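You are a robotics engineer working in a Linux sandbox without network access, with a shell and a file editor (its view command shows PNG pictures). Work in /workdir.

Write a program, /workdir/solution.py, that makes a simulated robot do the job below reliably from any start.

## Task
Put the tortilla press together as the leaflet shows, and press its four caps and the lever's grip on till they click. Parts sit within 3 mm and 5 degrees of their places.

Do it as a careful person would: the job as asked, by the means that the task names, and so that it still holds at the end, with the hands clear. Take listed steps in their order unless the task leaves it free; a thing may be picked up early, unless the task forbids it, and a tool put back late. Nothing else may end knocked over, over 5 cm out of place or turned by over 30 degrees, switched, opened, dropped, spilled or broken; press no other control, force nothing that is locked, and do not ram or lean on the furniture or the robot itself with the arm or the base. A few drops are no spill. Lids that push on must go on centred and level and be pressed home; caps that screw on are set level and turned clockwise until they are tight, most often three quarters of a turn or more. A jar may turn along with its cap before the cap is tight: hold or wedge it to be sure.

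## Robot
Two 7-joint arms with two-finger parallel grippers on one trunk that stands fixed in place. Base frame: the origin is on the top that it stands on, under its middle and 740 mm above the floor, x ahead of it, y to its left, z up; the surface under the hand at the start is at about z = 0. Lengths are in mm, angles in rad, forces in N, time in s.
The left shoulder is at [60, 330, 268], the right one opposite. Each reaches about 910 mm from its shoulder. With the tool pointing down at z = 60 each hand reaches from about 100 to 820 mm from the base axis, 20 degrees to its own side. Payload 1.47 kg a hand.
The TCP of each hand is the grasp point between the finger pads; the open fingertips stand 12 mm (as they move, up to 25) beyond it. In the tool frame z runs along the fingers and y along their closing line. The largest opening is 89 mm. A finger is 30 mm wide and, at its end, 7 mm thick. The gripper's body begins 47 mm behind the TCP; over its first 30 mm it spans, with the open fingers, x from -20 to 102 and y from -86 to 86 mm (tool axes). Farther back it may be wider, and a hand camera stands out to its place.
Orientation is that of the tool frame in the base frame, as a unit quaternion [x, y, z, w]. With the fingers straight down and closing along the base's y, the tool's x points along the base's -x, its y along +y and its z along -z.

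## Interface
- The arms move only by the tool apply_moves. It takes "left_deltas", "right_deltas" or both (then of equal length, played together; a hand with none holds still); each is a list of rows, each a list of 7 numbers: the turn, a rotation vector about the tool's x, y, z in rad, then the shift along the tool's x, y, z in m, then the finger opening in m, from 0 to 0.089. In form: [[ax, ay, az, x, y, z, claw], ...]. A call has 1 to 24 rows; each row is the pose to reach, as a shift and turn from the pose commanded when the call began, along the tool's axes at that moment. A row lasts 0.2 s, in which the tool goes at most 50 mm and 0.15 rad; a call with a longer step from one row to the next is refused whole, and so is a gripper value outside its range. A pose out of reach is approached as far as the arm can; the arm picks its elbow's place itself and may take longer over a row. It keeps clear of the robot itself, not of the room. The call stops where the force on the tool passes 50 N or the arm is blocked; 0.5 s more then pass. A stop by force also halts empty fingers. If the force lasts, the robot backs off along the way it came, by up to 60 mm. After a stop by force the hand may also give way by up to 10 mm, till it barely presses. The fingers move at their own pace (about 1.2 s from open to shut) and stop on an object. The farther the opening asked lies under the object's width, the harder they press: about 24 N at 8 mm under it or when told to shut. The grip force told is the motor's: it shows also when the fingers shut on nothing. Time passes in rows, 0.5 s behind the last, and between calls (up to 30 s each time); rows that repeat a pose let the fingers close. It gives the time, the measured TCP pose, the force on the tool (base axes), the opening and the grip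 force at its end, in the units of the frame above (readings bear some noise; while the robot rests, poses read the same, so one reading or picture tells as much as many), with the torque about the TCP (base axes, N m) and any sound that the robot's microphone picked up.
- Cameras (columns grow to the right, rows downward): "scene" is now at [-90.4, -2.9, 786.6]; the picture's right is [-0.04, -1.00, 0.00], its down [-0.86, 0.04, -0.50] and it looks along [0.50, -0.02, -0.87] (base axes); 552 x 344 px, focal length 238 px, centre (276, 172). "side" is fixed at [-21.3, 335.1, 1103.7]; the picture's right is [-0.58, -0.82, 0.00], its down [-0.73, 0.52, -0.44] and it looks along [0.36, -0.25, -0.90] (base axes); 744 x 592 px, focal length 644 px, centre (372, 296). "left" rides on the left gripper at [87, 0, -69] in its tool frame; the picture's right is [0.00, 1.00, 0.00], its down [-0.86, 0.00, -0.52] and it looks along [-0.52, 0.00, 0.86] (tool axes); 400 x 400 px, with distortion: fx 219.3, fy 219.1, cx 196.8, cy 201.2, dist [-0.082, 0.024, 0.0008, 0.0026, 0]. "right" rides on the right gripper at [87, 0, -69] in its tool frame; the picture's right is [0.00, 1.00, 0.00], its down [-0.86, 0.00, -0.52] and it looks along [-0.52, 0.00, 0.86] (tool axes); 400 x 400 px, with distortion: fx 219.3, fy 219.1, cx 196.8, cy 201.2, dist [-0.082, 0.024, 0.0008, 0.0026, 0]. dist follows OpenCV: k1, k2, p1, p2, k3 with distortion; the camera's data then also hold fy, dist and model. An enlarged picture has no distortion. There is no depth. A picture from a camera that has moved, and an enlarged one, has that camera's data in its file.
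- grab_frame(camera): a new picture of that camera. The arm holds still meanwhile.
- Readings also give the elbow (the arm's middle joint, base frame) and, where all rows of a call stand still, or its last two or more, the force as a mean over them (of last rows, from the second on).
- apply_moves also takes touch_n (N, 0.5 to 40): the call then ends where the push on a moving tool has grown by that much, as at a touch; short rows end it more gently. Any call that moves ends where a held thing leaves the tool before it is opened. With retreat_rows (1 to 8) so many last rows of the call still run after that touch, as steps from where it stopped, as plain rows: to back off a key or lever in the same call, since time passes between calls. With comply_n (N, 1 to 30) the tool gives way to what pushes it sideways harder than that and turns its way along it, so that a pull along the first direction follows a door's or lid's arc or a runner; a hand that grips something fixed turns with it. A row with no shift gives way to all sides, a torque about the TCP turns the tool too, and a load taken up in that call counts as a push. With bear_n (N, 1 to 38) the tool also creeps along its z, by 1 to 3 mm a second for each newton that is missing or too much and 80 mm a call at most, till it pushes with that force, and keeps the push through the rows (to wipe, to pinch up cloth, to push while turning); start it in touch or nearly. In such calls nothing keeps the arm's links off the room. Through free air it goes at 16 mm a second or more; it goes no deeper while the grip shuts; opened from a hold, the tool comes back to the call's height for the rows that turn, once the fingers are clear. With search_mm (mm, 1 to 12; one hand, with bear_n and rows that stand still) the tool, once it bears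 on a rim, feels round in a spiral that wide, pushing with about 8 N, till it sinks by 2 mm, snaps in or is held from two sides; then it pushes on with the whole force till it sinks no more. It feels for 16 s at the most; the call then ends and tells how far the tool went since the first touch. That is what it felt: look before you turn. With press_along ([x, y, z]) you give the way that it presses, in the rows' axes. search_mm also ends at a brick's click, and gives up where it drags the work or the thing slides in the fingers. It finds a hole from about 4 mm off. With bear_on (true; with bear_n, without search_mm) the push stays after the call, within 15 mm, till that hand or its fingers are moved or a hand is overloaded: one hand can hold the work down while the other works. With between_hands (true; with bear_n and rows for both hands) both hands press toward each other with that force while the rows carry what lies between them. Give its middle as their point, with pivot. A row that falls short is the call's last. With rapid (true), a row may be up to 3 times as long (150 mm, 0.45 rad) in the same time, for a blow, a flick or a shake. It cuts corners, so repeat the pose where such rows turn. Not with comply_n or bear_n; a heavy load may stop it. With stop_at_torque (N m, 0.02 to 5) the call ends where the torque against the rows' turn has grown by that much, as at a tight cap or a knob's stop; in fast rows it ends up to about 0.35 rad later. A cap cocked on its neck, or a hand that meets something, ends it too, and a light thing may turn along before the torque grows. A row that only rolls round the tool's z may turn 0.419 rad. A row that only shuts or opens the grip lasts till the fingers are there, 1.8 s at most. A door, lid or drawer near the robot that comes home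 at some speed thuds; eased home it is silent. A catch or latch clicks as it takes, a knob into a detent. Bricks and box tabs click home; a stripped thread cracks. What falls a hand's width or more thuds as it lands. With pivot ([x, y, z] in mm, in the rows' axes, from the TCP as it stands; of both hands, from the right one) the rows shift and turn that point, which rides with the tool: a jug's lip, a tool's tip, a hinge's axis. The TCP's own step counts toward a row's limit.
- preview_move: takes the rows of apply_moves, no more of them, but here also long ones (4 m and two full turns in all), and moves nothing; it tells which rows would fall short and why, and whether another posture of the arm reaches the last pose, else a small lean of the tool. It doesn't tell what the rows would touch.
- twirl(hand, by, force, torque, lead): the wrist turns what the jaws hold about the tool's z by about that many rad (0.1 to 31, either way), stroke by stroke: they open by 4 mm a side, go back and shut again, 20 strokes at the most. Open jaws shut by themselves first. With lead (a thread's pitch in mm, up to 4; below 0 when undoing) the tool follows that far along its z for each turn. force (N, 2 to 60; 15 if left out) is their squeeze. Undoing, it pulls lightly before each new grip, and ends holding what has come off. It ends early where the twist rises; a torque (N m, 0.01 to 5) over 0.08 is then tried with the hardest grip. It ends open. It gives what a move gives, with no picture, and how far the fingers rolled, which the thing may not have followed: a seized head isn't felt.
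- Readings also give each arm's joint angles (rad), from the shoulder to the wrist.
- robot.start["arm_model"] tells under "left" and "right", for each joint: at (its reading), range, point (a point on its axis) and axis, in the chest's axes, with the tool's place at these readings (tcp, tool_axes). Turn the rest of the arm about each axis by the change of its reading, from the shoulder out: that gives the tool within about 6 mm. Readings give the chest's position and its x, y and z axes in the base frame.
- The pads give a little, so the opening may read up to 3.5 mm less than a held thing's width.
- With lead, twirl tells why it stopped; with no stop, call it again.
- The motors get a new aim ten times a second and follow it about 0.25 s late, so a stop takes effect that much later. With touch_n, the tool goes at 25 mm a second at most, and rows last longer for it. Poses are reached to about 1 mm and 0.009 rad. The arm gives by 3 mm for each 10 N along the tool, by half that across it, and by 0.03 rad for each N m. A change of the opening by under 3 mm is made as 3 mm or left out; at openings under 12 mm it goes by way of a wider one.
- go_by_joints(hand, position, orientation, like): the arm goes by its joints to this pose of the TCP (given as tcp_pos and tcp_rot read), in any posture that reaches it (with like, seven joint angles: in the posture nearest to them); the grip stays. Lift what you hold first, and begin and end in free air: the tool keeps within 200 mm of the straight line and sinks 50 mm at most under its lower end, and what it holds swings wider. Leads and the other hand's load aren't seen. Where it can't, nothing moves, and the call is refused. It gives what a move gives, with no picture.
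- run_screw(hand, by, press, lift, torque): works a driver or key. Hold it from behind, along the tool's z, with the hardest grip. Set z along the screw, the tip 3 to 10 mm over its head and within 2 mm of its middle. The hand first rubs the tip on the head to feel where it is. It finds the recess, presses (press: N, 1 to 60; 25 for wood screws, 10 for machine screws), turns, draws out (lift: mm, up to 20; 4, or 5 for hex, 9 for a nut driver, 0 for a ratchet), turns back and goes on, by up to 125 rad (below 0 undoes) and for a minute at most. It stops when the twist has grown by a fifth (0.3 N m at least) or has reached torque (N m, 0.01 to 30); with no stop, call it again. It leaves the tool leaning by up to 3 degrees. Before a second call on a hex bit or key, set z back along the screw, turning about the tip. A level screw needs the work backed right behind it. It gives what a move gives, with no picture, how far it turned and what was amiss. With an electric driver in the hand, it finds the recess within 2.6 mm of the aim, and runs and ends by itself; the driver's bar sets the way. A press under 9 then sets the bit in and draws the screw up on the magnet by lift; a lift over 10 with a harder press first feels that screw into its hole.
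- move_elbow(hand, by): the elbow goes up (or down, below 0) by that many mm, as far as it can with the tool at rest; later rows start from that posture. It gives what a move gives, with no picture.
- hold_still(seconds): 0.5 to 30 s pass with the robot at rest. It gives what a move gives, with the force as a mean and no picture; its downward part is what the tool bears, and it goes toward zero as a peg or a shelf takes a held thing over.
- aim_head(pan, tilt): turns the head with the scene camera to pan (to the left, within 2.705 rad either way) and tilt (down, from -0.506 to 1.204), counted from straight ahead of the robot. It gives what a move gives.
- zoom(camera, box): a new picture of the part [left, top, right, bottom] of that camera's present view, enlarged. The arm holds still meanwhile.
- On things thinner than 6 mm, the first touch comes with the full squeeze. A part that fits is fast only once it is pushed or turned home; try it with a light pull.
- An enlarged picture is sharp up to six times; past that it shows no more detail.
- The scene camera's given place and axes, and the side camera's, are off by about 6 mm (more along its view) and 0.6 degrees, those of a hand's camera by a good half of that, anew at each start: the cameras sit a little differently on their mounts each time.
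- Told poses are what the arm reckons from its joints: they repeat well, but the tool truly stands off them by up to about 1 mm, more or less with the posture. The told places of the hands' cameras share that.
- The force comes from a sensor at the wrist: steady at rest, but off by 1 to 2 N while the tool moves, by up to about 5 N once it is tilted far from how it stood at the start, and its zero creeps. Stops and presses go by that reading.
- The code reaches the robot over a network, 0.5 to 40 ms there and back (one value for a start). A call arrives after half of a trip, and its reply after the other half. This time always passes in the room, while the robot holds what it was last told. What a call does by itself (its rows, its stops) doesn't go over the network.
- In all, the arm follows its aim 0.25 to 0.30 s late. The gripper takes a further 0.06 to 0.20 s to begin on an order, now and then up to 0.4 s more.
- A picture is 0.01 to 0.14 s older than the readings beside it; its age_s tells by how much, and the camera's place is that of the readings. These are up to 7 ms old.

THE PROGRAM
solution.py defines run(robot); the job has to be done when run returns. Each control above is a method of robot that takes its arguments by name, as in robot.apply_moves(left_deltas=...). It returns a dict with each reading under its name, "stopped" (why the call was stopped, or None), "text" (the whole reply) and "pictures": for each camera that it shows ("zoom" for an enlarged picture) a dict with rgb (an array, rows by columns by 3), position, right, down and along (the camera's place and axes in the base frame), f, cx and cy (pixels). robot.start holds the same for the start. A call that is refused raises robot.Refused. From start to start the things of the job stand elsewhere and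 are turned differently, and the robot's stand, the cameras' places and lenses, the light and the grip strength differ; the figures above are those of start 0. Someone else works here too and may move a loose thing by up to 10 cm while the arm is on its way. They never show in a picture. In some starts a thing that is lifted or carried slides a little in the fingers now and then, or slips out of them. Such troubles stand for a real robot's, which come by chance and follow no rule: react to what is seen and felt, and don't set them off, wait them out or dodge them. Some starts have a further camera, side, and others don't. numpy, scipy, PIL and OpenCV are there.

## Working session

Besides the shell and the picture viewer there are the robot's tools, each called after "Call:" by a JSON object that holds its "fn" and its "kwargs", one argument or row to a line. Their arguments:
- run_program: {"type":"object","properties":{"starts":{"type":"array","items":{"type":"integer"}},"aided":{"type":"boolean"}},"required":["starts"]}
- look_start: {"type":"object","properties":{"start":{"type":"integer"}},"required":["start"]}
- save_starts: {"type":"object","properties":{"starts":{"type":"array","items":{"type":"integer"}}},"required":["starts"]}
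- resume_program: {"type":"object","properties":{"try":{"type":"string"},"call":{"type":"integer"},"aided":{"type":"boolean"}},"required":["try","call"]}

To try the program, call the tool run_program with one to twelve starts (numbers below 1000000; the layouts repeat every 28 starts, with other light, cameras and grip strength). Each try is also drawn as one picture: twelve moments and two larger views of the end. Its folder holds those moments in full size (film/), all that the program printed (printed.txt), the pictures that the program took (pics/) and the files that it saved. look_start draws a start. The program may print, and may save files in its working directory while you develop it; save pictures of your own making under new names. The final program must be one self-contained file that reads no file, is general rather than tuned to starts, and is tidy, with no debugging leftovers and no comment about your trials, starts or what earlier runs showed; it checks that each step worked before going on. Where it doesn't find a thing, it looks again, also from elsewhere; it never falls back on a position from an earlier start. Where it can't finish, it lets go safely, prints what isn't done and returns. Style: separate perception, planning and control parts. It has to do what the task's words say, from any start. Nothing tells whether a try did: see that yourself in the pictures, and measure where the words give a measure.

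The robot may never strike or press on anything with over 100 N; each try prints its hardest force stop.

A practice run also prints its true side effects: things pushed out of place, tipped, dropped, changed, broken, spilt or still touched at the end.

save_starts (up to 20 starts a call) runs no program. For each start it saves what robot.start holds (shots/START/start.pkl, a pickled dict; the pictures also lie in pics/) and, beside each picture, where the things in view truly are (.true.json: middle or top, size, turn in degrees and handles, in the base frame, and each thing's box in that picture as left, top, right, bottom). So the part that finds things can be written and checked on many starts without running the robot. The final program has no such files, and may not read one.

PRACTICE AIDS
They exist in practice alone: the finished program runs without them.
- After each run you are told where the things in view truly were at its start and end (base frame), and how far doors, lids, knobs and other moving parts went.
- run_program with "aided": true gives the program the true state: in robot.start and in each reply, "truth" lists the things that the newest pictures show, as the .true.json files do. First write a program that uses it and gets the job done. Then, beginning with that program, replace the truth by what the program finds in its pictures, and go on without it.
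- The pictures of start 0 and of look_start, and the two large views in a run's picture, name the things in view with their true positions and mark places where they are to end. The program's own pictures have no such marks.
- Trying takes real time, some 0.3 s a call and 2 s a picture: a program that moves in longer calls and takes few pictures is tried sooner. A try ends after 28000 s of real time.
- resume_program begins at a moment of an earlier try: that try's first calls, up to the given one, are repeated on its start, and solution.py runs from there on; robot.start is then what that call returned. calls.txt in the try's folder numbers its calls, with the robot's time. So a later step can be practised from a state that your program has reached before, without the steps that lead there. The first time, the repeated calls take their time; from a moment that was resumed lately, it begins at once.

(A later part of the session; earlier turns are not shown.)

```bash
cd /workdir; cat src/1_geometry.py
```

```text
"""Puts the tortilla press together as its leaflet shows.

Sections: geometry, perception, planning, control and the job itself.
Lengths are in mm, angles in rad, forces in N; poses are 4 x 4 matrices in the base frame.
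"""
import collections
import copy
import functools
import itertools
import types

import cv2
import numpy as np
from scipy.linalg import block_diag
from scipy.spatial.transform import Rotation

# ======================================================================================
# Geometry: poses, solids and the shapes of the parts
# ======================================================================================

X, Y, Z = np.eye(3)
ORIGIN = np.zeros(3)
rad = np.radians
norm = np.linalg.norm


def rot(vector):
    return cv2.Rodrigues(np.asarray(vector, float))[0]


def rotvec(matrix):
    return Rotation.from_matrix(matrix).as_rotvec()


def unit(vector):
    return vector / norm(vector, axis=-1, keepdims=True)


def angle(a, b):
    return float(np.arccos(np.clip(unit(a) @ unit(b), -1, 1)))


def heading(yaw):
    return np.array([np.cos(yaw), np.sin(yaw), 0.0])


def circle(count):
    return np.arange(count) * 2 * np.pi / count


def pose(position=ORIGIN, rotation=np.eye(3)):
    result = np.eye(4)
    result[:3, :3], result[:3, 3] = rotation, position
    return result


def level(position, yaw=0.0):
    return pose(position, rot(Z * yaw))


def inverse(frame):
    return pose(-frame[:3, :3].T @ frame[:3, 3], frame[:3, :3].T)


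def carry(frame, points):
    """Points given in the frame, told in the frame's parent."""
    return np.asarray(points) @ frame[:3, :3].T + frame[:3, 3]


def shifted(frame, shift):
    return pose(frame[:3, 3] + shift, frame[:3, :3])


def turned(frame, turn, pivot):
    rotation = rot(turn)
    return pose(pivot + rotation @ (frame[:3, 3] - pivot), rotation @ frame[:3, :3])


def between(start, end, share):
    turn = rotvec(end[:3, :3] @ start[:3, :3].T)
    return pose(start[:3, 3] + share * (end[:3, 3] - start[:3, 3]), rot(share * turn) @ start[:3, :3])


def swing(a, b):
    """The shortest turn that takes direction a to direction b."""
    axis = np.cross(a, b)
    if norm(axis) < 1e-9:
        axis = np.cross(a, X if abs(a[0]) < 0.9 else Y)
    return unit(axis) * angle(a, b)


def pointing_down(yaw=0.0, pitch=0.0):
    """A tool orientation; its camera looks toward yaw, and pitch leans the tool that way."""
    return rot(Z * yaw) @ rot(Y * pitch) @ np.diag([-1.0, 1.0, -1.0])


def spread(low, high, step):
    count = max(1, int(round((high - low) / step)))
    return low + (np.arange(count) + 0.5) * (high - low) / count


def slab_span(low, high, start, rays):
    rays = np.where(np.abs(rays) < 1e-9, 1e-9, rays)
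    a, b = (low - start) / rays, (high - start) / rays
    return np.minimum(a, b), np.maximum(a, b)


def signed_distance(excess):
    return norm(np.maximum(excess, 0), axis=1) + np.minimum(excess.max(1), 0)


class Box:
    """A cuboid, given by its ranges along x, y and z."""

    def __init__(self, *ranges):
        self.low, self.high = np.sort(np.array(ranges, float), axis=1).T

    def distance(self, points):
        return signed_distance(np.maximum(self.low - points, points - self.high))

    def span(self, eye, rays, margin):
        """Where rays from the eye enter and leave the solid, in units of their length."""
        enter, leave = slab_span(self.low - margin, self.high + margin, eye, rays)
        return enter.max(1), leave.min(1)

    def surface(self, step):
        ticks = [np.linspace(a, b, 1 + int(np.ceil((b - a) / step))) for a, b in zip(self.low, self.high)]
        points = np.array(list(itertools.product(*ticks)))
        return points[self.distance(points) > -1e-6]

    def edges(self, eye, step):
        """Points on the edges that face the eye, and the edges' directions there."""
        sides = np.array([self.low, self.high])
        facing = np.array([eye < self.low, eye > self.high])
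        for along, a, b in itertools.product(range(3), (0, 1), (0, 1)):
            i, j = (along + 1) % 3, (along + 2) % 3
            if facing[a, i] or facing[b, j]:
                ticks = spread(self.low[along], self.high[along], step)
                points = np.empty((len(ticks), 3))
                points[:, along], points[:, i], points[:, j] = ticks, sides[a, i], sides[b, j]
                yield points, np.broadcast_to(np.eye(3)[along], points.shape)


class Lathe:
    """A convex body of revolution. Its profile lists (radius, height) from the bottom up;
    the rings named in soft are rounded and show only in outline."""

    def __init__(self, profile, at=ORIGIN, axis=Z, soft=()):
        self.radii, self.heights = np.array(profile, float).T
        self.radius, self.soft = self.radii.max(), soft
        self.frame = pose(at, rot(swing(Z, axis)))
        self.into = inverse(self.frame)
        corners = carry(self.frame, [[-self.radius, -self.radius, self.heights[0]],
                                     [self.radius, self.radius, self.heights[-1]]])
        self.low, self.high = corners.min(0), corners.max(0)

    def distance(self, points):
        x, y, z = carry(self.into, points).T
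        along = np.maximum(self.heights[0] - z, z - self.heights[-1])
        return signed_distance(np.c_[np.hypot(x, y) - self.radius, along])

    def span(self, eye, rays, margin):
        eye, rays = carry(self.into, eye), rays @ self.frame[:3, :3]
        if self.heights[-1] - self.heights[0] < 1e-6:
            return np.ones(len(rays)), np.zeros(len(rays))
        a, b = (rays[:, :2] ** 2).sum(1) + 1e-12, rays[:, :2] @ eye[:2]
        square = b * b - a * (eye[:2] @ eye[:2] - (self.radius + margin) ** 2)
        root = np.sqrt(np.maximum(square, 0))
        enter, leave = slab_span(self.heights[0] - margin, self.heights[-1] + margin, eye[2], rays[:, 2])
        return np.maximum(enter, (-b - root) / a), np.where(square > 0, np.minimum(leave, (root - b) / a), -1)

    def surface(self, step):
        low, high = self.heights[0], self.heights[-1]
        turns = circle(max(12, int(2 * np.pi * self.radius / step)))
        return carry(self.frame, [heading(turn) * self.radius + Z * height for turn in turns
                                  for height in np.linspace(low, high, 1 + int(np.ceil((high - low) / step)))])

    def edges(self, eye, step):
        for points, directions in self.own_edges(carry(self.into, eye), step):
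            yield carry(self.frame, points), directions @ self.frame[:3, :3].T

    def own_edges(self, eye, step):
        radii, heights = self.radii, self.heights
        wider, higher = np.diff(radii), np.diff(heights)
        limit = higher * radii[:-1] + wider * (eye[2] - heights[:-1])
        turns = circle(max(12, int(2 * np.pi * self.radius / step)))
        outward = np.c_[np.cos(turns), np.sin(turns), 0 * turns]
        facing = np.pad(higher[:, None] * (outward @ eye) > limit[:, None], ((1, 1), (0, 0)))
        for ring in np.flatnonzero(radii):
            below, above = facing[ring], facing[ring + 1]
            seen = outward[below != above if ring in self.soft else below | above]
            yield seen * radii[ring] + Z * heights[ring], np.c_[-seen[:, 1], seen[:, 0], seen[:, 2]]
        for band in np.flatnonzero(higher > 2):
            cosine = limit[band] / (higher[band] * np.hypot(*eye[:2]) + 1e-9)
            for side in (-1, 1) if abs(cosine) < 1 else ():
                out = heading(np.arctan2(eye[1], eye[0]) + side * np.arccos(cosine))
                line = out * wider[band] + Z * higher[band]
                points = out * radii[band] + Z * heights[band] + spread(0, 1, step / norm(line))[:, None] * line
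                yield points, np.broadcast_to(unit(line), points.shape)


def rod(radius, low, high, chamfer=0.0, **placing):
    top = [(radius, high - chamfer), (radius - chamfer, high)] if chamfer else [(radius, high)]
    return Lathe([(0, low), (radius, low), *top, (0, high)], soft=(2,) if chamfer else (), **placing)


def bore(radius, at=ORIGIN, axis=Z):
    """The rim of a hole that opens toward axis."""
    return Lathe([(radius, 0), (0, 0)], at, axis)


class Shape:
    """A rigid body made of solids."""

    def __init__(self, *solids):
        self.solids = solids
        self.low = np.min([solid.low for solid in solids], axis=0)
        self.high = np.max([solid.high for solid in solids], axis=0)
        self.bounds = Box(*zip(self.low, self.high))
        self.centre, self.radius = (self.low + self.high) / 2, norm(self.high - self.low) / 2

    def surface(self):
        return np.vstack([solid.surface(max(4.0, self.radius / 12)) for solid in self.solids])


def blocked(solid, eye, points, margin):
    enter, leave = solid.span(eye, points - eye, margin)
    return (enter < leave) & (enter < 1) & (leave > 0)


class Thing:
    """A shape at a pose."""

    def __init__(self, kind, frame, shape=None):
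        self.kind, self.pose, self.shape = kind, frame, shape or SHAPES[kind]

    def at(self, frame):
        return Thing(self.kind, frame, self.shape)

    @property
    def centre(self):
        return carry(self.pose, self.shape.centre)

    @property
    def axis(self):
        return self.pose[:3, 2]

    @property
    def surface(self):
        return carry(self.pose, self.shape.surface)

    def distance(self, points, within=40.0):
        """Signed distances of the points; those over `within` may come out too small."""
        own = carry(inverse(self.pose), points)
        result = self.shape.bounds.distance(own)
        near = result < within
        if near.any():
            result[near] = np.min([solid.distance(own[near]) for solid in self.shape.solids], axis=0)
        return result

    def hides(self, eye, points, margin=-0.2):
        into = inverse(self.pose)
        eye, points = carry(into, eye), carry(into, points)
        if not blocked(self.shape.bounds, eye, points, margin).any():
            return np.zeros(len(points), bool)
        return np.any([blocked(solid, eye, points, margin) for solid in self.shape.solids], axis=0)


# Places on the base, whose origin lies under the middle of its plate, x toward the tall posts.
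SHORT_POSTS = [np.array([-103.0, y, 66.0]) for y in (40, -40)]
TALL_POSTS = [np.array([110.0, y, 98.0]) for y in (30, -30)]
PIN_HOLE = np.array([85.0, 0.0, 30.0])
LEVER_PEG = np.array([-230.0, 0.0, 14.0])
BOARD_TOP = 12.0

SHAPES = {
    "base": Shape(Box((-130, 135), (-85, 85), (3, 30)), Lathe([(0, 30), (72, 30), (71.1, 42), (0, 42)]),
                  bore(4.5, PIN_HOLE),
                  *[rod(12, 30, top[2], 1.4, at=top * [1, 1, 0]) for top in SHORT_POSTS + TALL_POSTS]),
    "leaf": Shape(rod(71.8, 1, 5.3), Box((-109.9, -60.2), (-26.2, 26.2), (0, 8)), Box((70, 92.2), (-9.8, 9.8), (1, 6)),
                  rod(3.5, -50.3, 50.3, at=(-103, 0, 4), axis=Y),
                  *[Box((-44.5, 44.5), (12.3 * side, 15.6 * side), (5.3, 17.6)) for side in (-1, 1)],
                  *[Box((41.3 * side, 44.5 * side), (-12.3, 12.3), (5.3, 17.6)) for side in (-1, 1)]),
    "lever": Shape(Box((-244.7, 8.8), (-10.65, 10.65), (0.7, 13)), Box((-6.7, 6.7), (-16.1, 16.1), (0.7, 13)),
                   rod(3.5, -41, 41, at=(0, 0, 7), axis=Y), rod(3.9, 13, 31.5, 1, at=LEVER_PEG * [1, 1, 0])),
    "block": Shape(Box((-39.8, 39.8), (-10.8, 10.8), (-10.8, 10.8))),
    "pin": Shape(Lathe([(0, 0), (3, 0), (4, 1.5), (4, 13)]), rod(8, 13, 27, 1)),
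    "cap": Shape(Lathe([(0, 0), (15.5, 0), (15.5, 12.4), (13, 14), (0, 14)], soft=(3,)), bore(12.5, axis=-Z)),
    "grip": Shape(Lathe([(0, 0), (13, 0), (16, 3), (16, 32), (12, 36), (0, 36)], soft=(1, 2, 3, 4)),
                  bore(4.5, axis=-Z)),
    "board": Shape(Box((-160, 160), (-300, 300), (0, BOARD_TOP))),
    "stands": Shape(Box((-130, -100), (-298, -268), (BOARD_TOP, 28)),
                    *[Box((x - 3.5, x + 3.5), (-230, -194), (BOARD_TOP, 20)) for x in (-50, 100)]),
    "leaflet": Shape(Box((0, 1), (-210, 210), (0, 306))),
    "hand": Shape(Box((-27, 27), (-52, 52), (-90, -49)), Box((-37, 37), (-52, 52), (-150, -90)),
                  Box((78, 112), (-13, 13), (-101, -67)), Box((37, 85), (-6, 6), (-130, -90)),
                  Box((-57, -32), (-15, 15), (-124, -84))),
}
LEAFLET_LEAN = rad(30)
ROUND = ("pin", "cap", "grip")


def fingertip(opening):
    """How far the fingertips stand beyond the TCP."""
    return float(np.interp(opening, (0, 20, 40, 60, 89), (25, 25, 23.5, 20.5, 12)))


@functools.lru_cache(maxsize=None)
def finger_shape(opening):
    """The fingers and their links in the tool frame, for a whole number of mm of opening."""
    tip, inner = fingertip(opening), opening / 2
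    elbow = np.interp(opening, (0, 20, 40, 60, 89), (52, 62, 71, 78, 87))
    return Shape(*[solid for side in (-1, 1) for solid in (
        Box((-15, 15), side * (inner + np.array([0, 7])), (tip - 40, tip)),
        Box((-8.5, 8.5), side * (inner + np.array([7, 14])), (tip - 45, tip - 9)),
        Box((-14, 14), side * np.array([min(inner, 22) + 4, inner + 18]), (-60, tip - 42)),
        Box((-7, 7), side * np.array([inner + 18, inner + 34]), (-70, tip - 52)),
        Box((-7, 7), side * np.array([inner + 30, elbow]), (-90, tip - 63)))])


def fingers(tool, opening):
    return Thing("fingers", tool, finger_shape(int(round(opening))))
```

```bash
cd /workdir; cat src/3_planning.py
```

```text
# ======================================================================================
# Planning: postures, clearance, viewpoints, grasps and routes
# ======================================================================================

SIDES = ("left", "right")
WIDE_OPEN = 89.0
RELEASE = 12.0      # the fingers let go by opening this much wider than the part
CAMERA_PLACE = np.array([87.0, 0.0, -70.0])
WALL_RIGHT, WALL_AHEAD = 620.0, 345.0       # from the board's middle to the window sills
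MAST_FOOT = Thing("mast", np.eye(4), Shape(rod(50, 0, 135), Box((-100, 75), (-25, 25), (50, 135))))
MAST = Thing("mast", np.eye(4), Shape(*MAST_FOOT.shape.solids, Box((-110, 25), (-25, 25), (135, 700)),
                                      Box((-160, 0), (-80, 80), (700, 870))))
SHOULDERS = [Thing("shoulder", level([60, y, 0]), Shape(rod(62, 0, 320))) for y in (330, -330)]
TRAVEL_FLOOR = 100.0        # the hand swings over this height, clear of whatever may have been moved

# The right arm, stretched upward, from its shoulder: joints below the link, its two ends, its radius.
LINKS = [(0, (0, 0, -240), (0, 0, -110), 58), (1, (0, 0, -110), (0, 0, 0), 50), (1, (0, 0, 0), (0, 30, 0), 52),
         (2, (0, 30, 0), (0, 85, 0), 50), (2, (0, 85, 0), (0, 70, 110), 42), (2, (0, 60, 115), (0, 0, 135), 46),
         (2, (0, 0, 135), (0, 0, 200), 46), (3, (0, 0, 200), (52, 0, 293), 46), (3, (52, 10, 293), (52, -30, 293), 46),
         (4, (52, -30, 293), (52, -85, 293), 46), (4, (52, -85, 293), (-10, -60, 390), 40),
         (4, (-10, -60, 390), (-25, 0, 420), 42), (4, (-25, 0, 420), (-25, 0, 480), 42),
         (5, (-25, 0, 480), (-25, 60, 560), 38), (5, (-25, 60, 560), (-25, 65, 635), 36),
         (6, (-25, 40, 635), (-25, -10, 635), 42), (6, (-25, 0, 635), (-101, 0, 635), 44),
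         (6, (-101, 0, 625), (-101, 0, 700), 44)]

# Where the pads bear on a part: its width, the place along its x, and the range along its z.
PADS = {"pin": (16.0, 0, 13, 26), "cap": (31.0, 0, 0, 12.4), "grip": (32.0, 0, 8, 32),
        "block": (21.6, 0, -10, 10), "leaf": (31.6, -13, 6, 18), "lever": (21.6, -113, 1, 13)}


class Kinematics:
    """One arm's joints, worked out from the model that the robot tells."""

    def __init__(self, start, side):
        model = start["arm_model"][side]
        chest = pose(start["chest position"], rot(rotvec(np.transpose(start["chest axes"]))))
        self.ranges = np.array(model["range"])
        self.points, self.axes = carry(chest, model["point"]), unit(np.array(model["axis"]) @ chest[:3, :3].T)
        self.tip = chest @ pose(model["tcp"], rot(rotvec(np.transpose(model["tool_axes"]))))
        self.tip, self.points, self.axes = self.forward(-np.array(model["at"]))
        self.sense = np.sign(self.axes[0, 2])
        balls = [(link, self.points[0] + place * [1, self.sense, 1], radius)
                 for link, a, b, radius in LINKS for place in np.linspace(a, b, 4)]
        self.links, self.centres, self.radii = (np.array(column) for column in zip(*balls))

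    def frames(self, joints):
        frames = [np.eye(4)]
        for point, axis, joint in zip(self.points, self.axes, joints):
            turn = rot(axis * joint)
            frames.append(frames[-1] @ pose(point - turn @ point, turn))
        return np.array(frames)

    def forward(self, joints):
        """The tool's pose, a point on each joint's axis, and the axes."""
        frames = self.frames(joints)
        turn = functools.partial(np.einsum, "nij,nj->ni", frames[:7, :3, :3])
        return frames[7] @ self.tip, turn(self.points) + frames[:7, :3, 3], turn(self.axes)

    def balls(self, joints):
        frames = self.frames(joints)[self.links]
        return np.einsum("nij,nj->ni", frames[:, :3, :3], self.centres) + frames[:, :3, 3]

    def solve(self, tool):
        """Joints that reach the pose with the elbow upright and well off their limits, or None."""
        toward = tool[:3, 3] - 250 * tool[:3, 2] - self.points[0]
        joints = np.array([self.sense * np.arctan2(toward[1], toward[0]), 0, 0, 2.1, 0, 1, 0])
        joints[6] = self.sense * rotvec(self.forward(joints)[0][:3, :3].T @ tool[:3, :3])[2]
        for _ in range(40):
            now, points, axes = self.forward(joints)
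            error = twist_between(now, tool, ORIGIN) / [300, 300, 300, 1, 1, 1]
            if norm(error) < 1e-3:
                joints[6] = (joints[6] + np.pi) % (2 * np.pi) - np.pi
                room = np.minimum(joints - self.ranges[:, 0], self.ranges[:, 1] - joints)
                return joints if (room > [0.3, 0.1, 0, 0.08, 0.9, 0.1, 0.2]).all() and joints[3] > 0.55 else None
            slope = np.r_[np.cross(axes, now[:3, 3] - points).T / 300, axes.T] * [1, 1, 0, 1, 1, 1, 1]
            step = slope.T @ np.linalg.solve(slope @ slope.T + 1e-3 * np.eye(6), error)
            joints = joints + step * min(1, 0.4 / np.abs(step).max())
        return None


def awkwardness(joints):
    """A cost for a stretched or folded arm, and for a wrist that is twisted or nearly straight."""
    excess = [1.3 - joints[3], joints[3] - 2.8, abs(joints[4]) - 1.0, 0.5 - joints[5], 1.5 * (abs(joints[6]) - 2.1)]
    return 3 * float(np.square(np.maximum(excess, 0)).sum())


def crowding(gaps, least, ample):
    """A cost that is nothing from the ample gap on, and endless under the least."""
    gaps = np.atleast_1d(gaps)
    return np.inf if gaps.min() < least else float((np.maximum((ample - gaps) / (ample - least), 0) ** 2).sum())


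def gap_between(a, b):
    gap = b.distance(a.surface).min()
    return min(gap, a.distance(b.surface).min()) if gap < 25 else gap


class Bench:
    """What is known of the things on the bench."""

    def __init__(self):
        self.base = self.board = None
        self.fixed, self.loose = [], []
        self.fitted = {}        # by step: the part, with its pose on the base

    def on_base(self, part):
        return part.at(self.base.pose @ part.pose)

    def press(self):
        return [self.base] + [self.on_base(part) for part in self.fitted.values()] if self.base else []

    def things(self, without=None):
        things = self.press() + self.fixed + self.loose + [self.board]
        return [thing for thing in things if thing and thing is not without]

    def walls(self):
        """Planes, as a normal toward the robot and an offset."""
        if not self.board:
            return np.array([[0, 0, -1, -2000.0]])
        x, y, _ = self.board.pose[:3, 3]
        return np.array([[0, 1, 0, y - WALL_RIGHT], [-1, 0, 0, -x - WALL_AHEAD]])


class Clearance:
    """Rates poses of one arm by how near they come to the bench, the things on it and the robot itself."""

    def __init__(self, bench, arm, other, without=None):
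        self.model, self.things, self.walls = arm.model, bench.things(without), bench.walls()
        self.robot = [MAST, Thing("hand", other.tool), fingers(other.tool, other.opening)]
        self.centres, self.radii = other.model.balls(other.joints), other.model.radii

    def gaps(self, mover, balls, floor):
        """The mover's gaps to the floor and the things, and those to the walls and the robot."""
        points, low = mover.surface, self.model.links <= 2
        centres, radii = np.r_[self.centres, balls[low]], np.r_[self.radii, self.model.radii[low]]
        near = [points[:, 2].min() - floor] + [gap_between(mover, thing) for thing in self.things]
        far = [(points @ self.walls[:, :3].T - self.walls[:, 3]).min(), (mover.distance(centres, 100) - radii).min()]
        return np.array(near), np.array(far + [gap_between(mover, thing) for thing in self.robot])

    def of_links(self, balls):
        moving = self.model.links > 2
        balls, radii = balls[moving], self.model.radii[moving]
        gaps = [(thing.distance(balls, 100) - radii).min() for thing in self.things + self.robot]
        gaps += [(balls[:, 2] - radii).min(), ((balls @ self.walls[:, :3].T - self.walls[:, 3]).min(1) - radii).min()]
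        apart = (norm(balls[:, None] - self.centres, axis=2) - radii[:, None] - self.radii).min()
        return crowding(gaps, 8, 35) + crowding(apart, 20, 60)

    def of_hand(self, tool, balls, opening, spare=0.0, held=None, floor=0.0):
        movers = [(Thing("hand", tool), 5, 20), (fingers(tool, opening), 1, 4)]
        cost = 0.0
        for mover, least, ample in movers + ([(held.at(tool @ held.pose), 1, 4)] if held else []):
            near, far = self.gaps(mover, balls, floor)
            cost += crowding(near - spare, least, ample) + crowding(far, 10, 35)
            if cost == np.inf:
                break
        return cost

    def of_posture(self, tool, opening, spare=0.0, held=None):
        """The cost of standing at the tool's pose."""
        joints = self.model.solve(tool)
        if joints is None:
            return np.inf
        balls = self.model.balls(joints)
        cost = awkwardness(joints) + self.of_links(balls)
        return cost + self.of_hand(tool, balls, opening, spare, held) if cost < np.inf else cost

    def of_approach(self, tool, opening):
        """The cost of working at the tool's pose, and of coming and going."""
        cost = 0.0
        for distance in (0, 20, 55, 110):
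            cost = max(cost, self.of_posture(shifted(tool, distance * outward(tool)), opening))
            if cost == np.inf:
                break
        return cost

    def allows_sweep(self, start, end, opening, spare, held):
        """Whether the arm may go straight from one set of joints to the other."""
        for joints in np.linspace(start, end, 2 + int(np.abs(end - start) @ [14, 14, 8, 10, 6, 6, 4])):
            balls, tool = self.model.balls(joints), self.model.forward(joints)[0]
            if self.of_links(balls) + self.of_hand(tool, balls, opening, spare, held, TRAVEL_FLOOR) == np.inf:
                return False
        return True

    def way_up(self, tool, height, opening, held):
        """A pose at this height that the tool can rise to in a straight line, or None."""
        rise = height - tool[2, 3]
        if rise < 1:
            return tool
        inward = unit(([360, 0, 0] - tool[:3, 3]) * [1, 1, 0] + 1e-6)
        for way in (outward(tool), Z, Z + 0.4 * inward, Z + inward):
            if all(self.of_posture(shifted(tool, distance / way[2] * way), opening, held=held) < np.inf
                   for distance in np.linspace(rise, 0, 1 + int(rise / 40), endpoint=False)):
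                return shifted(tool, rise / way[2] * way)
        return None


def outward(tool):
    """The way that the hand leaves a part by: halfway between up and back, in the plane of the pads."""
    way = Z - tool[:3, 2]
    return unit(way - (way @ tool[:3, 1]) * tool[:3, 1])


def plan_route(clearance, arm, goal):
    """Where to rise to, and the pose over the goal (with its joints) to swing to from there; or None."""
    for spare, height in itertools.product((10, 3), (0, 140, 165, 190, 220, 270, 340)):
        start, end = (clearance.way_up(tool, height, arm.opening, arm.held) for tool in (arm.aim, goal))
        if start is None or end is None:
            continue
        first = arm.joints if start is arm.aim else arm.model.solve(start)
        last = arm.model.solve(end)
        if last is not None and clearance.allows_sweep(first, last, arm.opening, spare, arm.held):
            return start, end, last
    return None


def park_pose(side):
    """High over the arm's own side, out of the head's view and the other arm's way."""
    sign = 1 if side == "left" else -1
    return pose([300, 330 * sign, 520], pointing_down(-sign * np.pi / 2))


Viewpoint = collections.namedtuple("Viewpoint", "cost tool ray")


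def plan_viewpoints(clearance, thing, elevations):
    """Tool poses from which the hand's camera sees the thing, the best first."""
    options, distance, screens = [], 185 + 0.9 * thing.shape.radius, [*clearance.things, MAST, *SHOULDERS]
    for azimuth, elevation, farther in itertools.product(circle(12), rad(elevations), (0, 80)):
        ray = heading(azimuth) * np.cos(elevation) - Z * np.sin(elevation)
        eye, turn = thing.centre - (distance + farther) * ray, pointing_down(azimuth, elevation - rad(69))
        tool = pose(eye - turn @ CAMERA_PLACE, turn)
        cost = clearance.of_posture(tool, WIDE_OPEN, 12)
        if cost < np.inf:
            points = thing.surface[::5]
            hidden = np.any([other.hides(eye, points, -1) for other in screens], axis=0).mean()
            options.append(Viewpoint(cost + 12 * hidden + farther / 60 + abs(elevation - rad(64)), tool, ray))
    return sorted(options, key=lambda option: option.cost)


def next_viewpoint(options, rays, tool, wanted=None):
    """The best viewpoint that differs from the rays taken so far, lies near the tool, and looks as wanted."""
    def cost(option):
        alike = sum(8 * max(0.0, 0.6 - angle(option.ray, ray)) for ray in rays)
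        unwanted = 0 if wanted is None else 6 * angle(option.ray, wanted)
        return option.cost + alike + unwanted + 0.3 * norm(rotvec(option.tool[:3, :3] @ tool[:3, :3].T))
    return min(options, key=cost)


class Grasps:
    """The ways to hold one kind of part: tool poses in the part's frame, closing along its y."""

    def __init__(self, kind):
        self.width, place, low, high = PADS[kind]
        line = np.array([place, 0, 0]) + spread(low, high, 0.5)[:, None] * Z
        tip, rows, most = fingertip(self.width), [], 30 if kind in ("leaf", "lever") else 75
        turns = itertools.product((0,) if kind in ROUND else (0, 180), range(-most, most + 1, 15))
        for family, ((yaw, pitch), aside) in enumerate(itertools.product(turns, range(-12, 13, 3))):
            turn = pointing_down(rad(yaw), rad(pitch))
            for depth in np.arange(-6, 14, 0.5):
                tool = pose(line.mean(0) + turn @ [aside, 0, depth - tip], turn)
                x, _, z = carry(inverse(tool), line).T
                borne = 0.5 * ((np.abs(x) < 13.5) & (z < tip - 1.5)).sum()
                if 4.5 <= borne <= 18 and (kind != "leaf" or fingers(tool, self.width).surface[:, 2].min() > low + 1.5):
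                    rows.append((tool, family, 0.4 * max(0, 9 - borne) - 0.03 * borne + abs(aside) / 5))
        self.tools, self.families, self.costs = (np.array(column) for column in zip(*rows))
        solids = [*SHAPES["hand"].solids, *finger_shape(int(self.width)).solids]
        corners = np.array([corner for solid in solids for corner in itertools.product(*zip(solid.low, solid.high))])
        self.corners = np.array([carry(tool, corners) for tool in self.tools])

    def rate(self, frame, floor):
        """Each grasp's cost for leaning when the part has this pose; endless if the hand dips under the floor."""
        lowest = (self.corners @ frame[2, :3]).min(1) + frame[2, 3]
        lean = np.arccos(np.clip(-self.tools[:, :3, 2] @ frame[2, :3], -1, 1))
        return np.where((lowest > floor + 1.8) & (lean < rad(68)), lean + 3 * lean ** 2, np.inf)


grasps_of = functools.lru_cache(maxsize=None)(Grasps)


def same_looking(part):
    """The poses at which the part would lie just as it does."""
    if part.kind in ROUND:
        lean = np.arctan2(part.axis[1], part.axis[0]) if abs(part.axis[2]) < 0.995 else 0.0
        frame = pose(part.pose[:3, 3], rot(swing(Z, part.axis)) @ rot(Z * lean))
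        return [frame @ level(ORIGIN, turn) for turn in circle(16)]
    return [part.pose @ pose(ORIGIN, rot(X * turn)) for turn in circle(4 if part.kind == "block" else 1)]


# Poses that the part may be left at, all alike but for place and yaw, and the height the hand must stay over.
Goal = collections.namedtuple("Goal", "poses floor")
Transfer = collections.namedtuple("Transfer", "cost side pick place opening part")


def plan_transfer(clearances, part, goals, barred=(), most_lean=np.inf):
    """The best way to take the part to one of the goals with one of the arms, or None."""
    grasps, options = grasps_of(part.kind), []
    for (number, goal), frame in itertools.product(enumerate(goals), same_looking(part)):
        at_goal = grasps.rate(goal.poses[0], goal.floor)
        costs = grasps.costs + grasps.rate(frame, part.surface[:, 2].min()) + 1.5 * at_goal
        order = np.argsort(costs)
        order = order[np.isfinite(costs[order]) & (at_goal[order] < most_lean + 3 * most_lean ** 2)]
        for index in order[np.unique(grasps.families[order], return_index=True)[1]]:
            options.append((costs[index], index, number, frame))

    @functools.lru_cache(maxsize=None)
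    def best_place(side, index, number):
        tools = [frame @ grasps.tools[index] for frame in goals[number].poses]
        return min(((clearances[side].of_approach(tool, grasps.width + RELEASE), tool)
                    for tool in tools if not is_barred(barred, side, tool)),
                   key=lambda option: option[0], default=(np.inf, None))

    best = None
    for cost, index, number, frame in sorted(options, key=lambda option: option[0])[:400]:
        if best and cost > best.cost - 1.5:
            break
        pick = frame @ grasps.tools[index]
        for (side, clearance), (spare, extra) in itertools.product(clearances.items(), ((16, 0), (7, 1))):
            total = cost + extra
            if (best and total >= best.cost) or is_barred(barred, side, pick):
                continue
            total += clearance.of_approach(pick, grasps.width + spare)
            if total < (best.cost if best else np.inf):
                place_cost, place = best_place(side, index, number)
                if total + place_cost < (best.cost if best else np.inf):
                    best = Transfer(total + place_cost, side, pick, place, grasps.width + spare, part.at(frame))
    return best


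def plan_placing(clearance, side, held, frames, barred):
    """The best of the poses to leave a held part at, as the tool's pose there; or None."""
    tools = [frame @ inverse(held.pose) for frame in frames]
    leans = [angle(tool[:3, 2], -Z) for tool in tools]
    options = [(clearance.of_approach(tool, PADS[held.kind][0] + RELEASE) + 3 * lean ** 2, tool)
               for tool, lean in zip(tools, leans) if lean < rad(68) and not is_barred(barred, side, tool)]
    cost, tool = min(options, key=lambda option: option[0], default=(np.inf, None))
    return tool if cost < np.inf else None


def is_barred(barred, side, tool):
    """Whether the arm has failed at a pose like this one before."""
    return any(side == other and norm(twist_between(failed, tool, ORIGIN) / [20, 20, 20, 0.3, 0.3, 0.3]) < 1
               for other, failed in barred)


def free_spots(bench, part, count=3):
    """Flat places near the part and in easy reach, with nothing about them, to put it down on."""
    own = grid(220, 440, 0, step=20)
    inside = -Box((-160, 160), (-300, 300), (-500, 500)).distance(own)
    points = carry(bench.board.pose, own) * [1, 1, 0] + np.outer(inside > 0, BOARD_TOP * Z)
    others = [thing for thing in bench.things(part) if thing is not bench.board]
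    room = np.min([thing.distance(points + 5 * Z, 150) for thing in others], axis=0) - part.shape.radius
    easy = np.min([thing.distance(points + 5 * Z) for thing in SHOULDERS + [MAST]], axis=0)
    usable = ((np.abs(inside) > 0.6 * part.shape.radius + 8) & (room > 8) & (easy > 100) & (points[:, 0] < 500)
              & ((inside < 0) | (own[:, 1] < 150)))
    costs = norm(points - part.centre, axis=1) / 12 - np.minimum(room, 50) - np.minimum(easy, 190) / 2
    spots = []
    for point in points[usable][np.argsort(costs[usable])]:
        if len(spots) < count and all(norm(point - spot) > 50 for spot in spots):
            spots.append(point)
    return spots


def resting_turns(kind):
    """The ways that a part of this kind can rest on the bench, upright first."""
    return [rot(Y * turn) for turn in (rad([0, 90, -90, 180]) if kind in ROUND else [0])]


def resting_goal(part, turn, spot):
    """The part turned this way and standing on the spot, at any yaw."""
    offset = turn @ part.shape.centre * [1, 1, 0] + Z * (part.shape.surface @ turn[2]).min()
    return Goal([level(spot, yaw) @ pose(-offset, turn) for yaw in circle(8)], spot[2])


def lined_up(tool, held, seat):
    """The tool pose, nearest to the given one, that puts the held part on the seat."""
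    now = tool @ held.pose
    if held.kind in ROUND:
        options = [pose(seat[:3, 3], rot(swing(now[:3, 2], seat[:3, 2])) @ now[:3, :3])]
    else:
        options = [seat, seat @ level(ORIGIN, np.pi)]
    return min(options, key=lambda frame: angle(frame[:3, 0], now[:3, 0])) @ inverse(held.pose)


def misfit(part, seat):
    """How far the part lies aside of the seat and over it, and by what angle it is turned from it."""
    own = part.at(inverse(seat) @ part.pose)
    shift = own.centre - part.shape.centre
    if part.kind in ROUND:
        turn = angle(own.axis, Z)
    else:
        flips = [level(ORIGIN, yaw) for yaw in circle(2 if part.kind == "block" else 1)]
        turn = min(norm(rotvec((frame @ flip)[:3, :3])) for frame in same_looking(own) for flip in flips)
    return norm(shift[:2]), shift[2], turn
```

```bash
cd /workdir; cat src/4_control.py src/5_scout.py
```

```text
# ======================================================================================
# Control: the robot's calls, and getting about with them
# ======================================================================================

CAMERA_LEAN = rad(31.16)
HAND_FOCAL, HAND_MIDDLE, HAND_PIXELS, HAND_BARREL = 219.3, np.array([196.8, 201.2]), 400, -0.075
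GIVE = 0.3      # mm that the arm gives along the tool for each newton


class Setback(Exception):
    """Something did not go as planned; the step may be tried again."""


class Link:
    """Calls the robot, keeps its latest readings and counts the clicks that it hears."""

    def __init__(self, robot):
        self.robot, self.readings, self.clicks = robot, dict(robot.start), 0

    def __call__(self, control, **arguments):
        try:
            reply = getattr(self.robot, control)(**arguments)
        except self.robot.Refused as refusal:
            raise Setback(f"{control} was refused: {refusal}") from refusal
        self.readings.update(reply)
        self.clicks += any(sound in str(reply.get("heard")) for sound in ("snap", "click"))
        return reply


class Head:
    """The camera on the robot's head."""

    def __init__(self, link):
        self.link, self.correction, self.calibrated = link, np.zeros(6), False

    def look(self):
        """A picture of the whole bench, and enlarged ones that together cover it."""
        self.link("aim_head", pan=0.0, tilt=1.1)
        whole = View(self.link("grab_frame", camera="scene")["pictures"]["scene"])
        tiles = []
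        for x, y in itertools.product((190, 450), (-330, 0, 330)):
            pixels = whole.project(Box((x - 160, x + 160), (y - 195, y + 195), (0, 50)).surface(400))
            box = np.clip([pixels.min(0), pixels.max(0)], 0, whole.size).astype(int).ravel()
            tiles.append(View(self.link("zoom", camera="scene", box=box.tolist())["pictures"]["zoom"]))
        return whole.moved(self.correction), [tile.moved(self.correction) for tile in tiles]


class Arm:
    """One arm with its gripper and camera."""

    def __init__(self, link, side):
        self.link, self.side, self.model = link, side, Kinematics(link.readings, side)
        self.aim, self.claw = self.tool, WIDE_OPEN      # the pose and the opening last asked for
        self.held = None                                # the part between the fingers, in the tool's frame
        self.mount, self.calibrated = pose(CAMERA_PLACE, rot(-Y * CAMERA_LEAN) @ rot(Z * np.pi / 2)), False

    def reading(self, name):
        return np.array(self.link.readings[f"{self.side}_{name}"], float)

    @property
    def tool(self):
        return pose(self.reading("tcp_pos"), Rotation.from_quat(self.reading("tcp_rot")).as_matrix())

    @property
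    def joints(self):
        return self.reading("joint angles")

    @property
    def opening(self):
        return float(np.clip(self.reading("grip_width"), 0, WIDE_OPEN))

    def holds(self):
        return self.held is not None and -4.5 < self.opening - PADS[self.held.kind][0] < 2.5

    def is_at(self, target, mm, turn):
        return norm(twist_between(self.tool, target, ORIGIN) / np.repeat([mm, turn], 3)) < 1

    def rows(self, target, step, rests=0):
        change = inverse(self.aim) @ target
        turn, shift = rotvec(change[:3, :3]), change[:3, 3]
        count = int(np.clip(np.ceil(max(norm(shift) / step, norm(turn) / 0.12)), 1, 24 - rests))
        shares = np.minimum(np.arange(1, count + rests + 1) / count, 1)
        return {f"{self.side}_deltas": [[*map(float, np.r_[share * turn, share * shift / 1000]), self.claw / 1000]
                                        for share in shares]}

    def reaches(self, target):
        """Whether the arm can go straight to the target from here."""
        return "fall short" not in self.link("preview_move", **self.rows(target, 30))["text"]

    def move(self, target, step=30, rests=0, loaded=False, **options):
        """Goes straight to the target, by at most `step` mm a row; tells why it was stopped, if it was."""
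        stopped = self.link("apply_moves", **self.rows(target, step, rests), **options).get("stopped")
        if stopped:
            way, gone = (end[:3, 3] - self.aim[:3, 3] for end in (target, self.tool))
            target = between(self.aim, target, gone @ way / max(way @ way, 1e-6))
        self.aim = target if (loaded and not stopped) or self.is_at(target, 2.0, 0.025) else self.tool
        return stopped

    def glide(self, target, step=30, **options):
        """Goes straight through free air."""
        for _ in range(2):
            stopped = self.move(target, step, **options)
            if stopped:
                break
            if self.is_at(target, 4, 0.05):
                return
        raise Setback(f"the {self.side} arm did not get through ({stopped or 'out of reach'})")

    def settle(self, target):
        """Goes carefully to a target close by, and corrects the pose once if it is off."""
        self.glide(target, 5, rests=1, touch_n=8)
        error = target[:3, 3] - self.tool[:3, 3]
        if norm(error[:2]) > 0.8:
            self.move(shifted(self.aim, 0.8 * error), rests=1)

    def feel_along(self, shift, step=2, force=5):
        """Goes on by the shift till it touches something; tells whether it did."""
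        return bool(self.move(shifted(self.aim, shift), step, touch_n=force))

    def bear(self, direction, most, zero):
        """Presses ever harder till something clicks or the force is reached, giving way to the sides."""
        clicks = self.link.clicks
        for _ in range(16):
            force = self.reading("force") - zero
            push = -force @ direction
            note("bear", force, self.tool[2, 3])
            if self.link.clicks > clicks or push > most - 1.5:
                break
            deeper = GIVE * np.clip(most - push, 3, 6) * direction
            if self.move(shifted(self.aim, deeper + 0.4 * GIVE * (force + push * direction)), rests=2, loaded=True):
                break

    def sweep(self, target, joints):
        quaternion = Rotation.from_matrix(target[:3, :3]).as_quat()
        reply = self.link("go_by_joints", hand=self.side, position=target[:3, 3].tolist(),
                          orientation=quaternion.tolist(), like=joints.tolist())
        self.aim = target if self.is_at(target, 2.0, 0.025) else self.tool
        if reply.get("stopped"):
            raise Setback(f"the {self.side} arm was stopped on its way ({reply['stopped']})")

    def grip(self, opening):
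        opening = float(np.clip(opening, 0, WIDE_OPEN))
        if opening != self.claw:
            self.claw = opening
            self.move(self.aim)

    def look(self, points):
        """An enlarged picture of the points from where the hand is."""
        self.link("hold_still", seconds=0.5)
        tool = self.tool
        own = carry(inverse(tool @ self.mount), points)
        flat = own[:, :2] / np.maximum(own[:, 2:], 20)
        pixels = HAND_MIDDLE + HAND_FOCAL * flat * (1 + HAND_BARREL * np.minimum((flat ** 2).sum(1, keepdims=True), 1))
        low, high = np.clip([pixels.min(0), pixels.max(0)], 0, HAND_PIXELS)
        half = int(np.clip((high - low).max() / 2, 34, HAND_PIXELS / 2 - 1))
        middle = np.clip((low + high) / 2, half, HAND_PIXELS - half).astype(int)
        reply = self.link("zoom", camera=self.side, box=np.r_[middle - half, middle + half].tolist())
        return View(reply["pictures"]["zoom"], tool @ self.mount, [fingers(tool, self.opening)])


class Pilot:
    """Takes the arms about the bench, one at a time, while the other is parked."""

    def __init__(self, link, bench):
        self.bench, self.arms = bench, {side: Arm(link, side) for side in SIDES}

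    def other(self, arm):
        return self.arms[SIDES[arm.side == SIDES[0]]]

    def clearance(self, arm, without=None):
        other = self.other(arm)
        tool = park_pose(other.side)
        parked = types.SimpleNamespace(model=other.model, tool=tool, joints=other.model.solve(tool), opening=WIDE_OPEN)
        return Clearance(self.bench, arm, parked, without)

    def park(self, *arms):
        for arm in arms or self.arms.values():
            if not arm.is_at(park_pose(arm.side), 20, 0.2):
                self.follow(arm, Clearance(self.bench, arm, self.other(arm)), park_pose(arm.side))

    def travel(self, arm, goal):
        self.park(self.other(arm))
        self.follow(arm, self.clearance(arm), goal)

    def follow(self, arm, clearance, goal):
        route = plan_route(clearance, arm, goal)
        if route is None:
            raise Setback(f"there is no free way for the {arm.side} arm")
        start, end, joints = route
        if start is not arm.aim:
            arm.glide(start, 20)
        arm.sweep(end, joints)
        if end is not goal:
            if not arm.reaches(goal):
                raise Setback(f"the {arm.side} arm cannot get down to the place")
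            arm.glide(goal, touch_n=10)
# ======================================================================================
# Finding things with the robot's cameras
# ======================================================================================

PATCH = Shape(Box((-110, 110), (-130, 130), (0, 1)))
PATCHES = [(180, -340), (180, 340), (150, -100), (150, 100), (420, -330), (420, 330), (380, -80), (380, 100)]


def note(*words):
    pass


def about(points, margin):
    """The points, and others that lie the margin away from them."""
    return (points[::3, None] + margin * np.array([X, Y, -X, -Y])).reshape(-1, 3)


class Scout:
    """Keeps the bench's model up to date."""

    def __init__(self, link, bench, pilot):
        self.head, self.bench, self.pilot = Head(link), bench, pilot
        self.doubted = []       # places at which a close look did not find what a survey had seen

    def views_of(self, arm, thing, count, margin, elevations=(66, 48), taken=(), wanted=None):
        """Pictures of the thing from several sides."""
        self.pilot.park(self.pilot.other(arm))
        arm.grip(WIDE_OPEN)
        options = plan_viewpoints(self.pilot.clearance(arm, thing), thing, elevations)
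        views, rays = [], [unit(thing.centre - view.eye) for view in taken]
        for _ in range(min(count + 4, len(options))):
            option = next_viewpoint(options, rays, arm.tool, wanted)
            options = [other for other in options if other is not option]
            try:
                self.pilot.travel(arm, option.tool)
            except Setback as setback:
                note("viewpoint", setback)
                continue
            views.append(arm.look(about(thing.surface, margin)))
            rays.append(option.ray)
            if len(views) == count:
                return views
        raise Setback(f"the {arm.side} camera cannot get at the {thing.kind}")

    def find_furniture(self, overview, views):
        board = find_board(overview, views)
        leaflet = find_leaflet(overview, board.thing)
        note("furniture", board, leaflet)
        self.bench.board = board.thing
        self.bench.fixed = [Thing("stands", board.thing.pose), leaflet.thing]

    def find_base(self, overview, views):
        found = find_large("base", overview, views, self.bench.fixed)
        note("base", found)
        if found.share < 0.2:
            raise Setback("the base is not to be seen")
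        return found.thing

    def calibrate_hand(self, arm):
        """Finds how the arm's camera sits on its mount, and the base's pose, from pictures of the base."""
        base = self.bench.base
        views = self.views_of(arm, base, 4, 20, (72,))
        views += self.views_of(arm, base, 2, 20, (46,), views)
        start = match([base.at(turned(base.pose, Z * turn, base.centre)) for turn in rad(np.arange(-4, 5, 2))],
                      views, grid(27, 27, 0, step=3), 3.0)[0]
        found = fit(start, views, leeway((10, 10, 1), (1, 1, 5)), (), (10, 8, 6, 4, 3, 2, *FINE), all_views=MOUNT_LEEWAY)
        offset = found.offsets.mean(0)
        note("calibrate", found, offset, [round(agreement(found.thing, [view])[0], 2) for view in found.views])
        if min(agreement(found.thing, [view])[0] for view in found.views) < 0.28:
            raise Setback("the base is not where it seemed to be")
        arm.mount, arm.calibrated = arm.mount @ pose(offset[:3], rot(offset[3:])), True
        self.bench.base = found.thing

    def calibrate(self):
        """Finds the base, and by it how the three cameras sit."""
        overview, views = self.head.look()
        self.find_furniture(overview, views)
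        seen = self.find_base(overview, views).pose
        self.bench.base = Thing("base", level([*seen[:2, 3], BOARD_TOP], np.arctan2(seen[1, 0], seen[0, 0])))
        for arm in self.pilot.arms.values():
            self.calibrate_hand(arm)
        self.pilot.park()
        overview, views = self.head.look()
        change = self.bench.base.pose @ inverse(self.find_base(overview, views).pose)
        correction = twist_between(np.eye(4), inverse(overview.pose) @ change @ overview.pose, ORIGIN)
        note("head", correction)
        if norm(correction[:3]) > 40 or norm(correction[3:]) > rad(3):
            raise Setback("the base has moved")
        self.head.correction, self.head.calibrated = correction, True
        overview, views = overview.moved(correction), [view.moved(correction) for view in views]
        self.find_furniture(overview, views)
        return overview, views

    def follow_base(self, overview, views):
        """Checks that the base stands where it stood, and finds it again if not."""
        base, *parts = self.bench.press()
        found = track(base, seeing(views, base), LEVEL, parts + self.bench.loose, grid(8, 8, 0, step=1), each_view=FIXED)
        note("follow base", found, found.thing.centre - base.centre)
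        if found.share < 0.35:
            seen = self.find_base(overview, views)
            found = best_of([found, track(seen, seeing(views, seen), ABOUT_LEVEL, parts, grid(3, 3, 0, step=1))])
        if norm(found.thing.surface - base.surface, axis=1).max() > 2:
            self.bench.base = found.thing
            free = [arm for arm in self.pilot.arms.values() if not arm.held]
            self.calibrate_hand(min(free, key=lambda arm: norm(arm.tool[:3, 3] - found.thing.centre)))
            self.pilot.park()

    def survey(self, wanted):
        """Finds the wanted numbers of loose parts: from the head, and with the hands where some are missing."""
        self.pilot.park()
        if self.head.calibrated:
            overview, views = self.head.look()
            self.follow_base(overview, views)
        else:
            overview, views = self.calibrate()
        known, self.bench.loose = self.bench.loose, []
        for kind in ("leaf", "lever"):
            if wanted[kind]:
                others = self.bench.fixed + self.bench.press()
                found = best_of([find_large(kind, overview, views, others)] + [
                    track(old, seeing(views, old), FREE, others, grid(4, 4, 0, step=1))
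                    for old in known if old.kind == kind and seeing(views, old)])
                note("large", found)
                self.bench.loose += [found.thing] if found.thing else []
        missing = self.collect(views, wanted)
        for x, y in PATCHES:
            if missing:
                missing = self.collect(self.patch_views(Thing("bench", level([x, y, 10]), PATCH)), wanted)

    def patch_views(self, patch):
        for arm in sorted(self.pilot.arms.values(), key=lambda arm: norm(park_pose(arm.side)[:3, 3] - patch.centre)):
            try:
                return [] if arm.held else self.views_of(arm, patch, 1, 50, (75, 55))
            except Setback as setback:
                note("patch", setback)
        return []

    def collect(self, views, wanted):
        """Adds the small parts that the views show to the bench; tells how many are still missing."""
        missing = 0
        for kind in ("cap", "pin", "block", "grip"):
            count = wanted[kind] - sum(thing.kind == kind for thing in self.bench.loose)
            found = find_small(kind, count, views, self.bench.things() + [MAST_FOOT], self.doubted) if count > 0 else []
            self.bench.loose += found
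            missing += count - len(found)
        return missing

    def examine(self, arm, guess):
        """The pose of a loose part from close by, and the views that show it."""
        others, large = self.bench.things(guess), guess.kind in ("leaf", "lever")
        views = self.views_of(arm, guess, 2, 26)
        found = recognise(guess, views, others, (24, 24, 24) if large else (16, 16, 12))
        note("examine", found)
        if guess.kind in ("cap", "grip") and abs(found.thing.axis[2]) < 0.6 and found.share > 0.3:
            for end in (1, -1):
                views += self.views_of(arm, guess, 1, 26, wanted=unit(end * found.thing.axis * [1, 1, 0] - Z))
            found = recognise(found.thing, views, others, (4, 4, 4))
            note("examine ends", found)
        self.bench.loose.remove(guess)
        if found.share < (0.33 if large else 0.45):
            self.doubted.append(guess.centre)
            raise Setback(f"the {guess.kind} is not where it seemed to be")
        self.bench.loose.append(found.thing)
        return found
```

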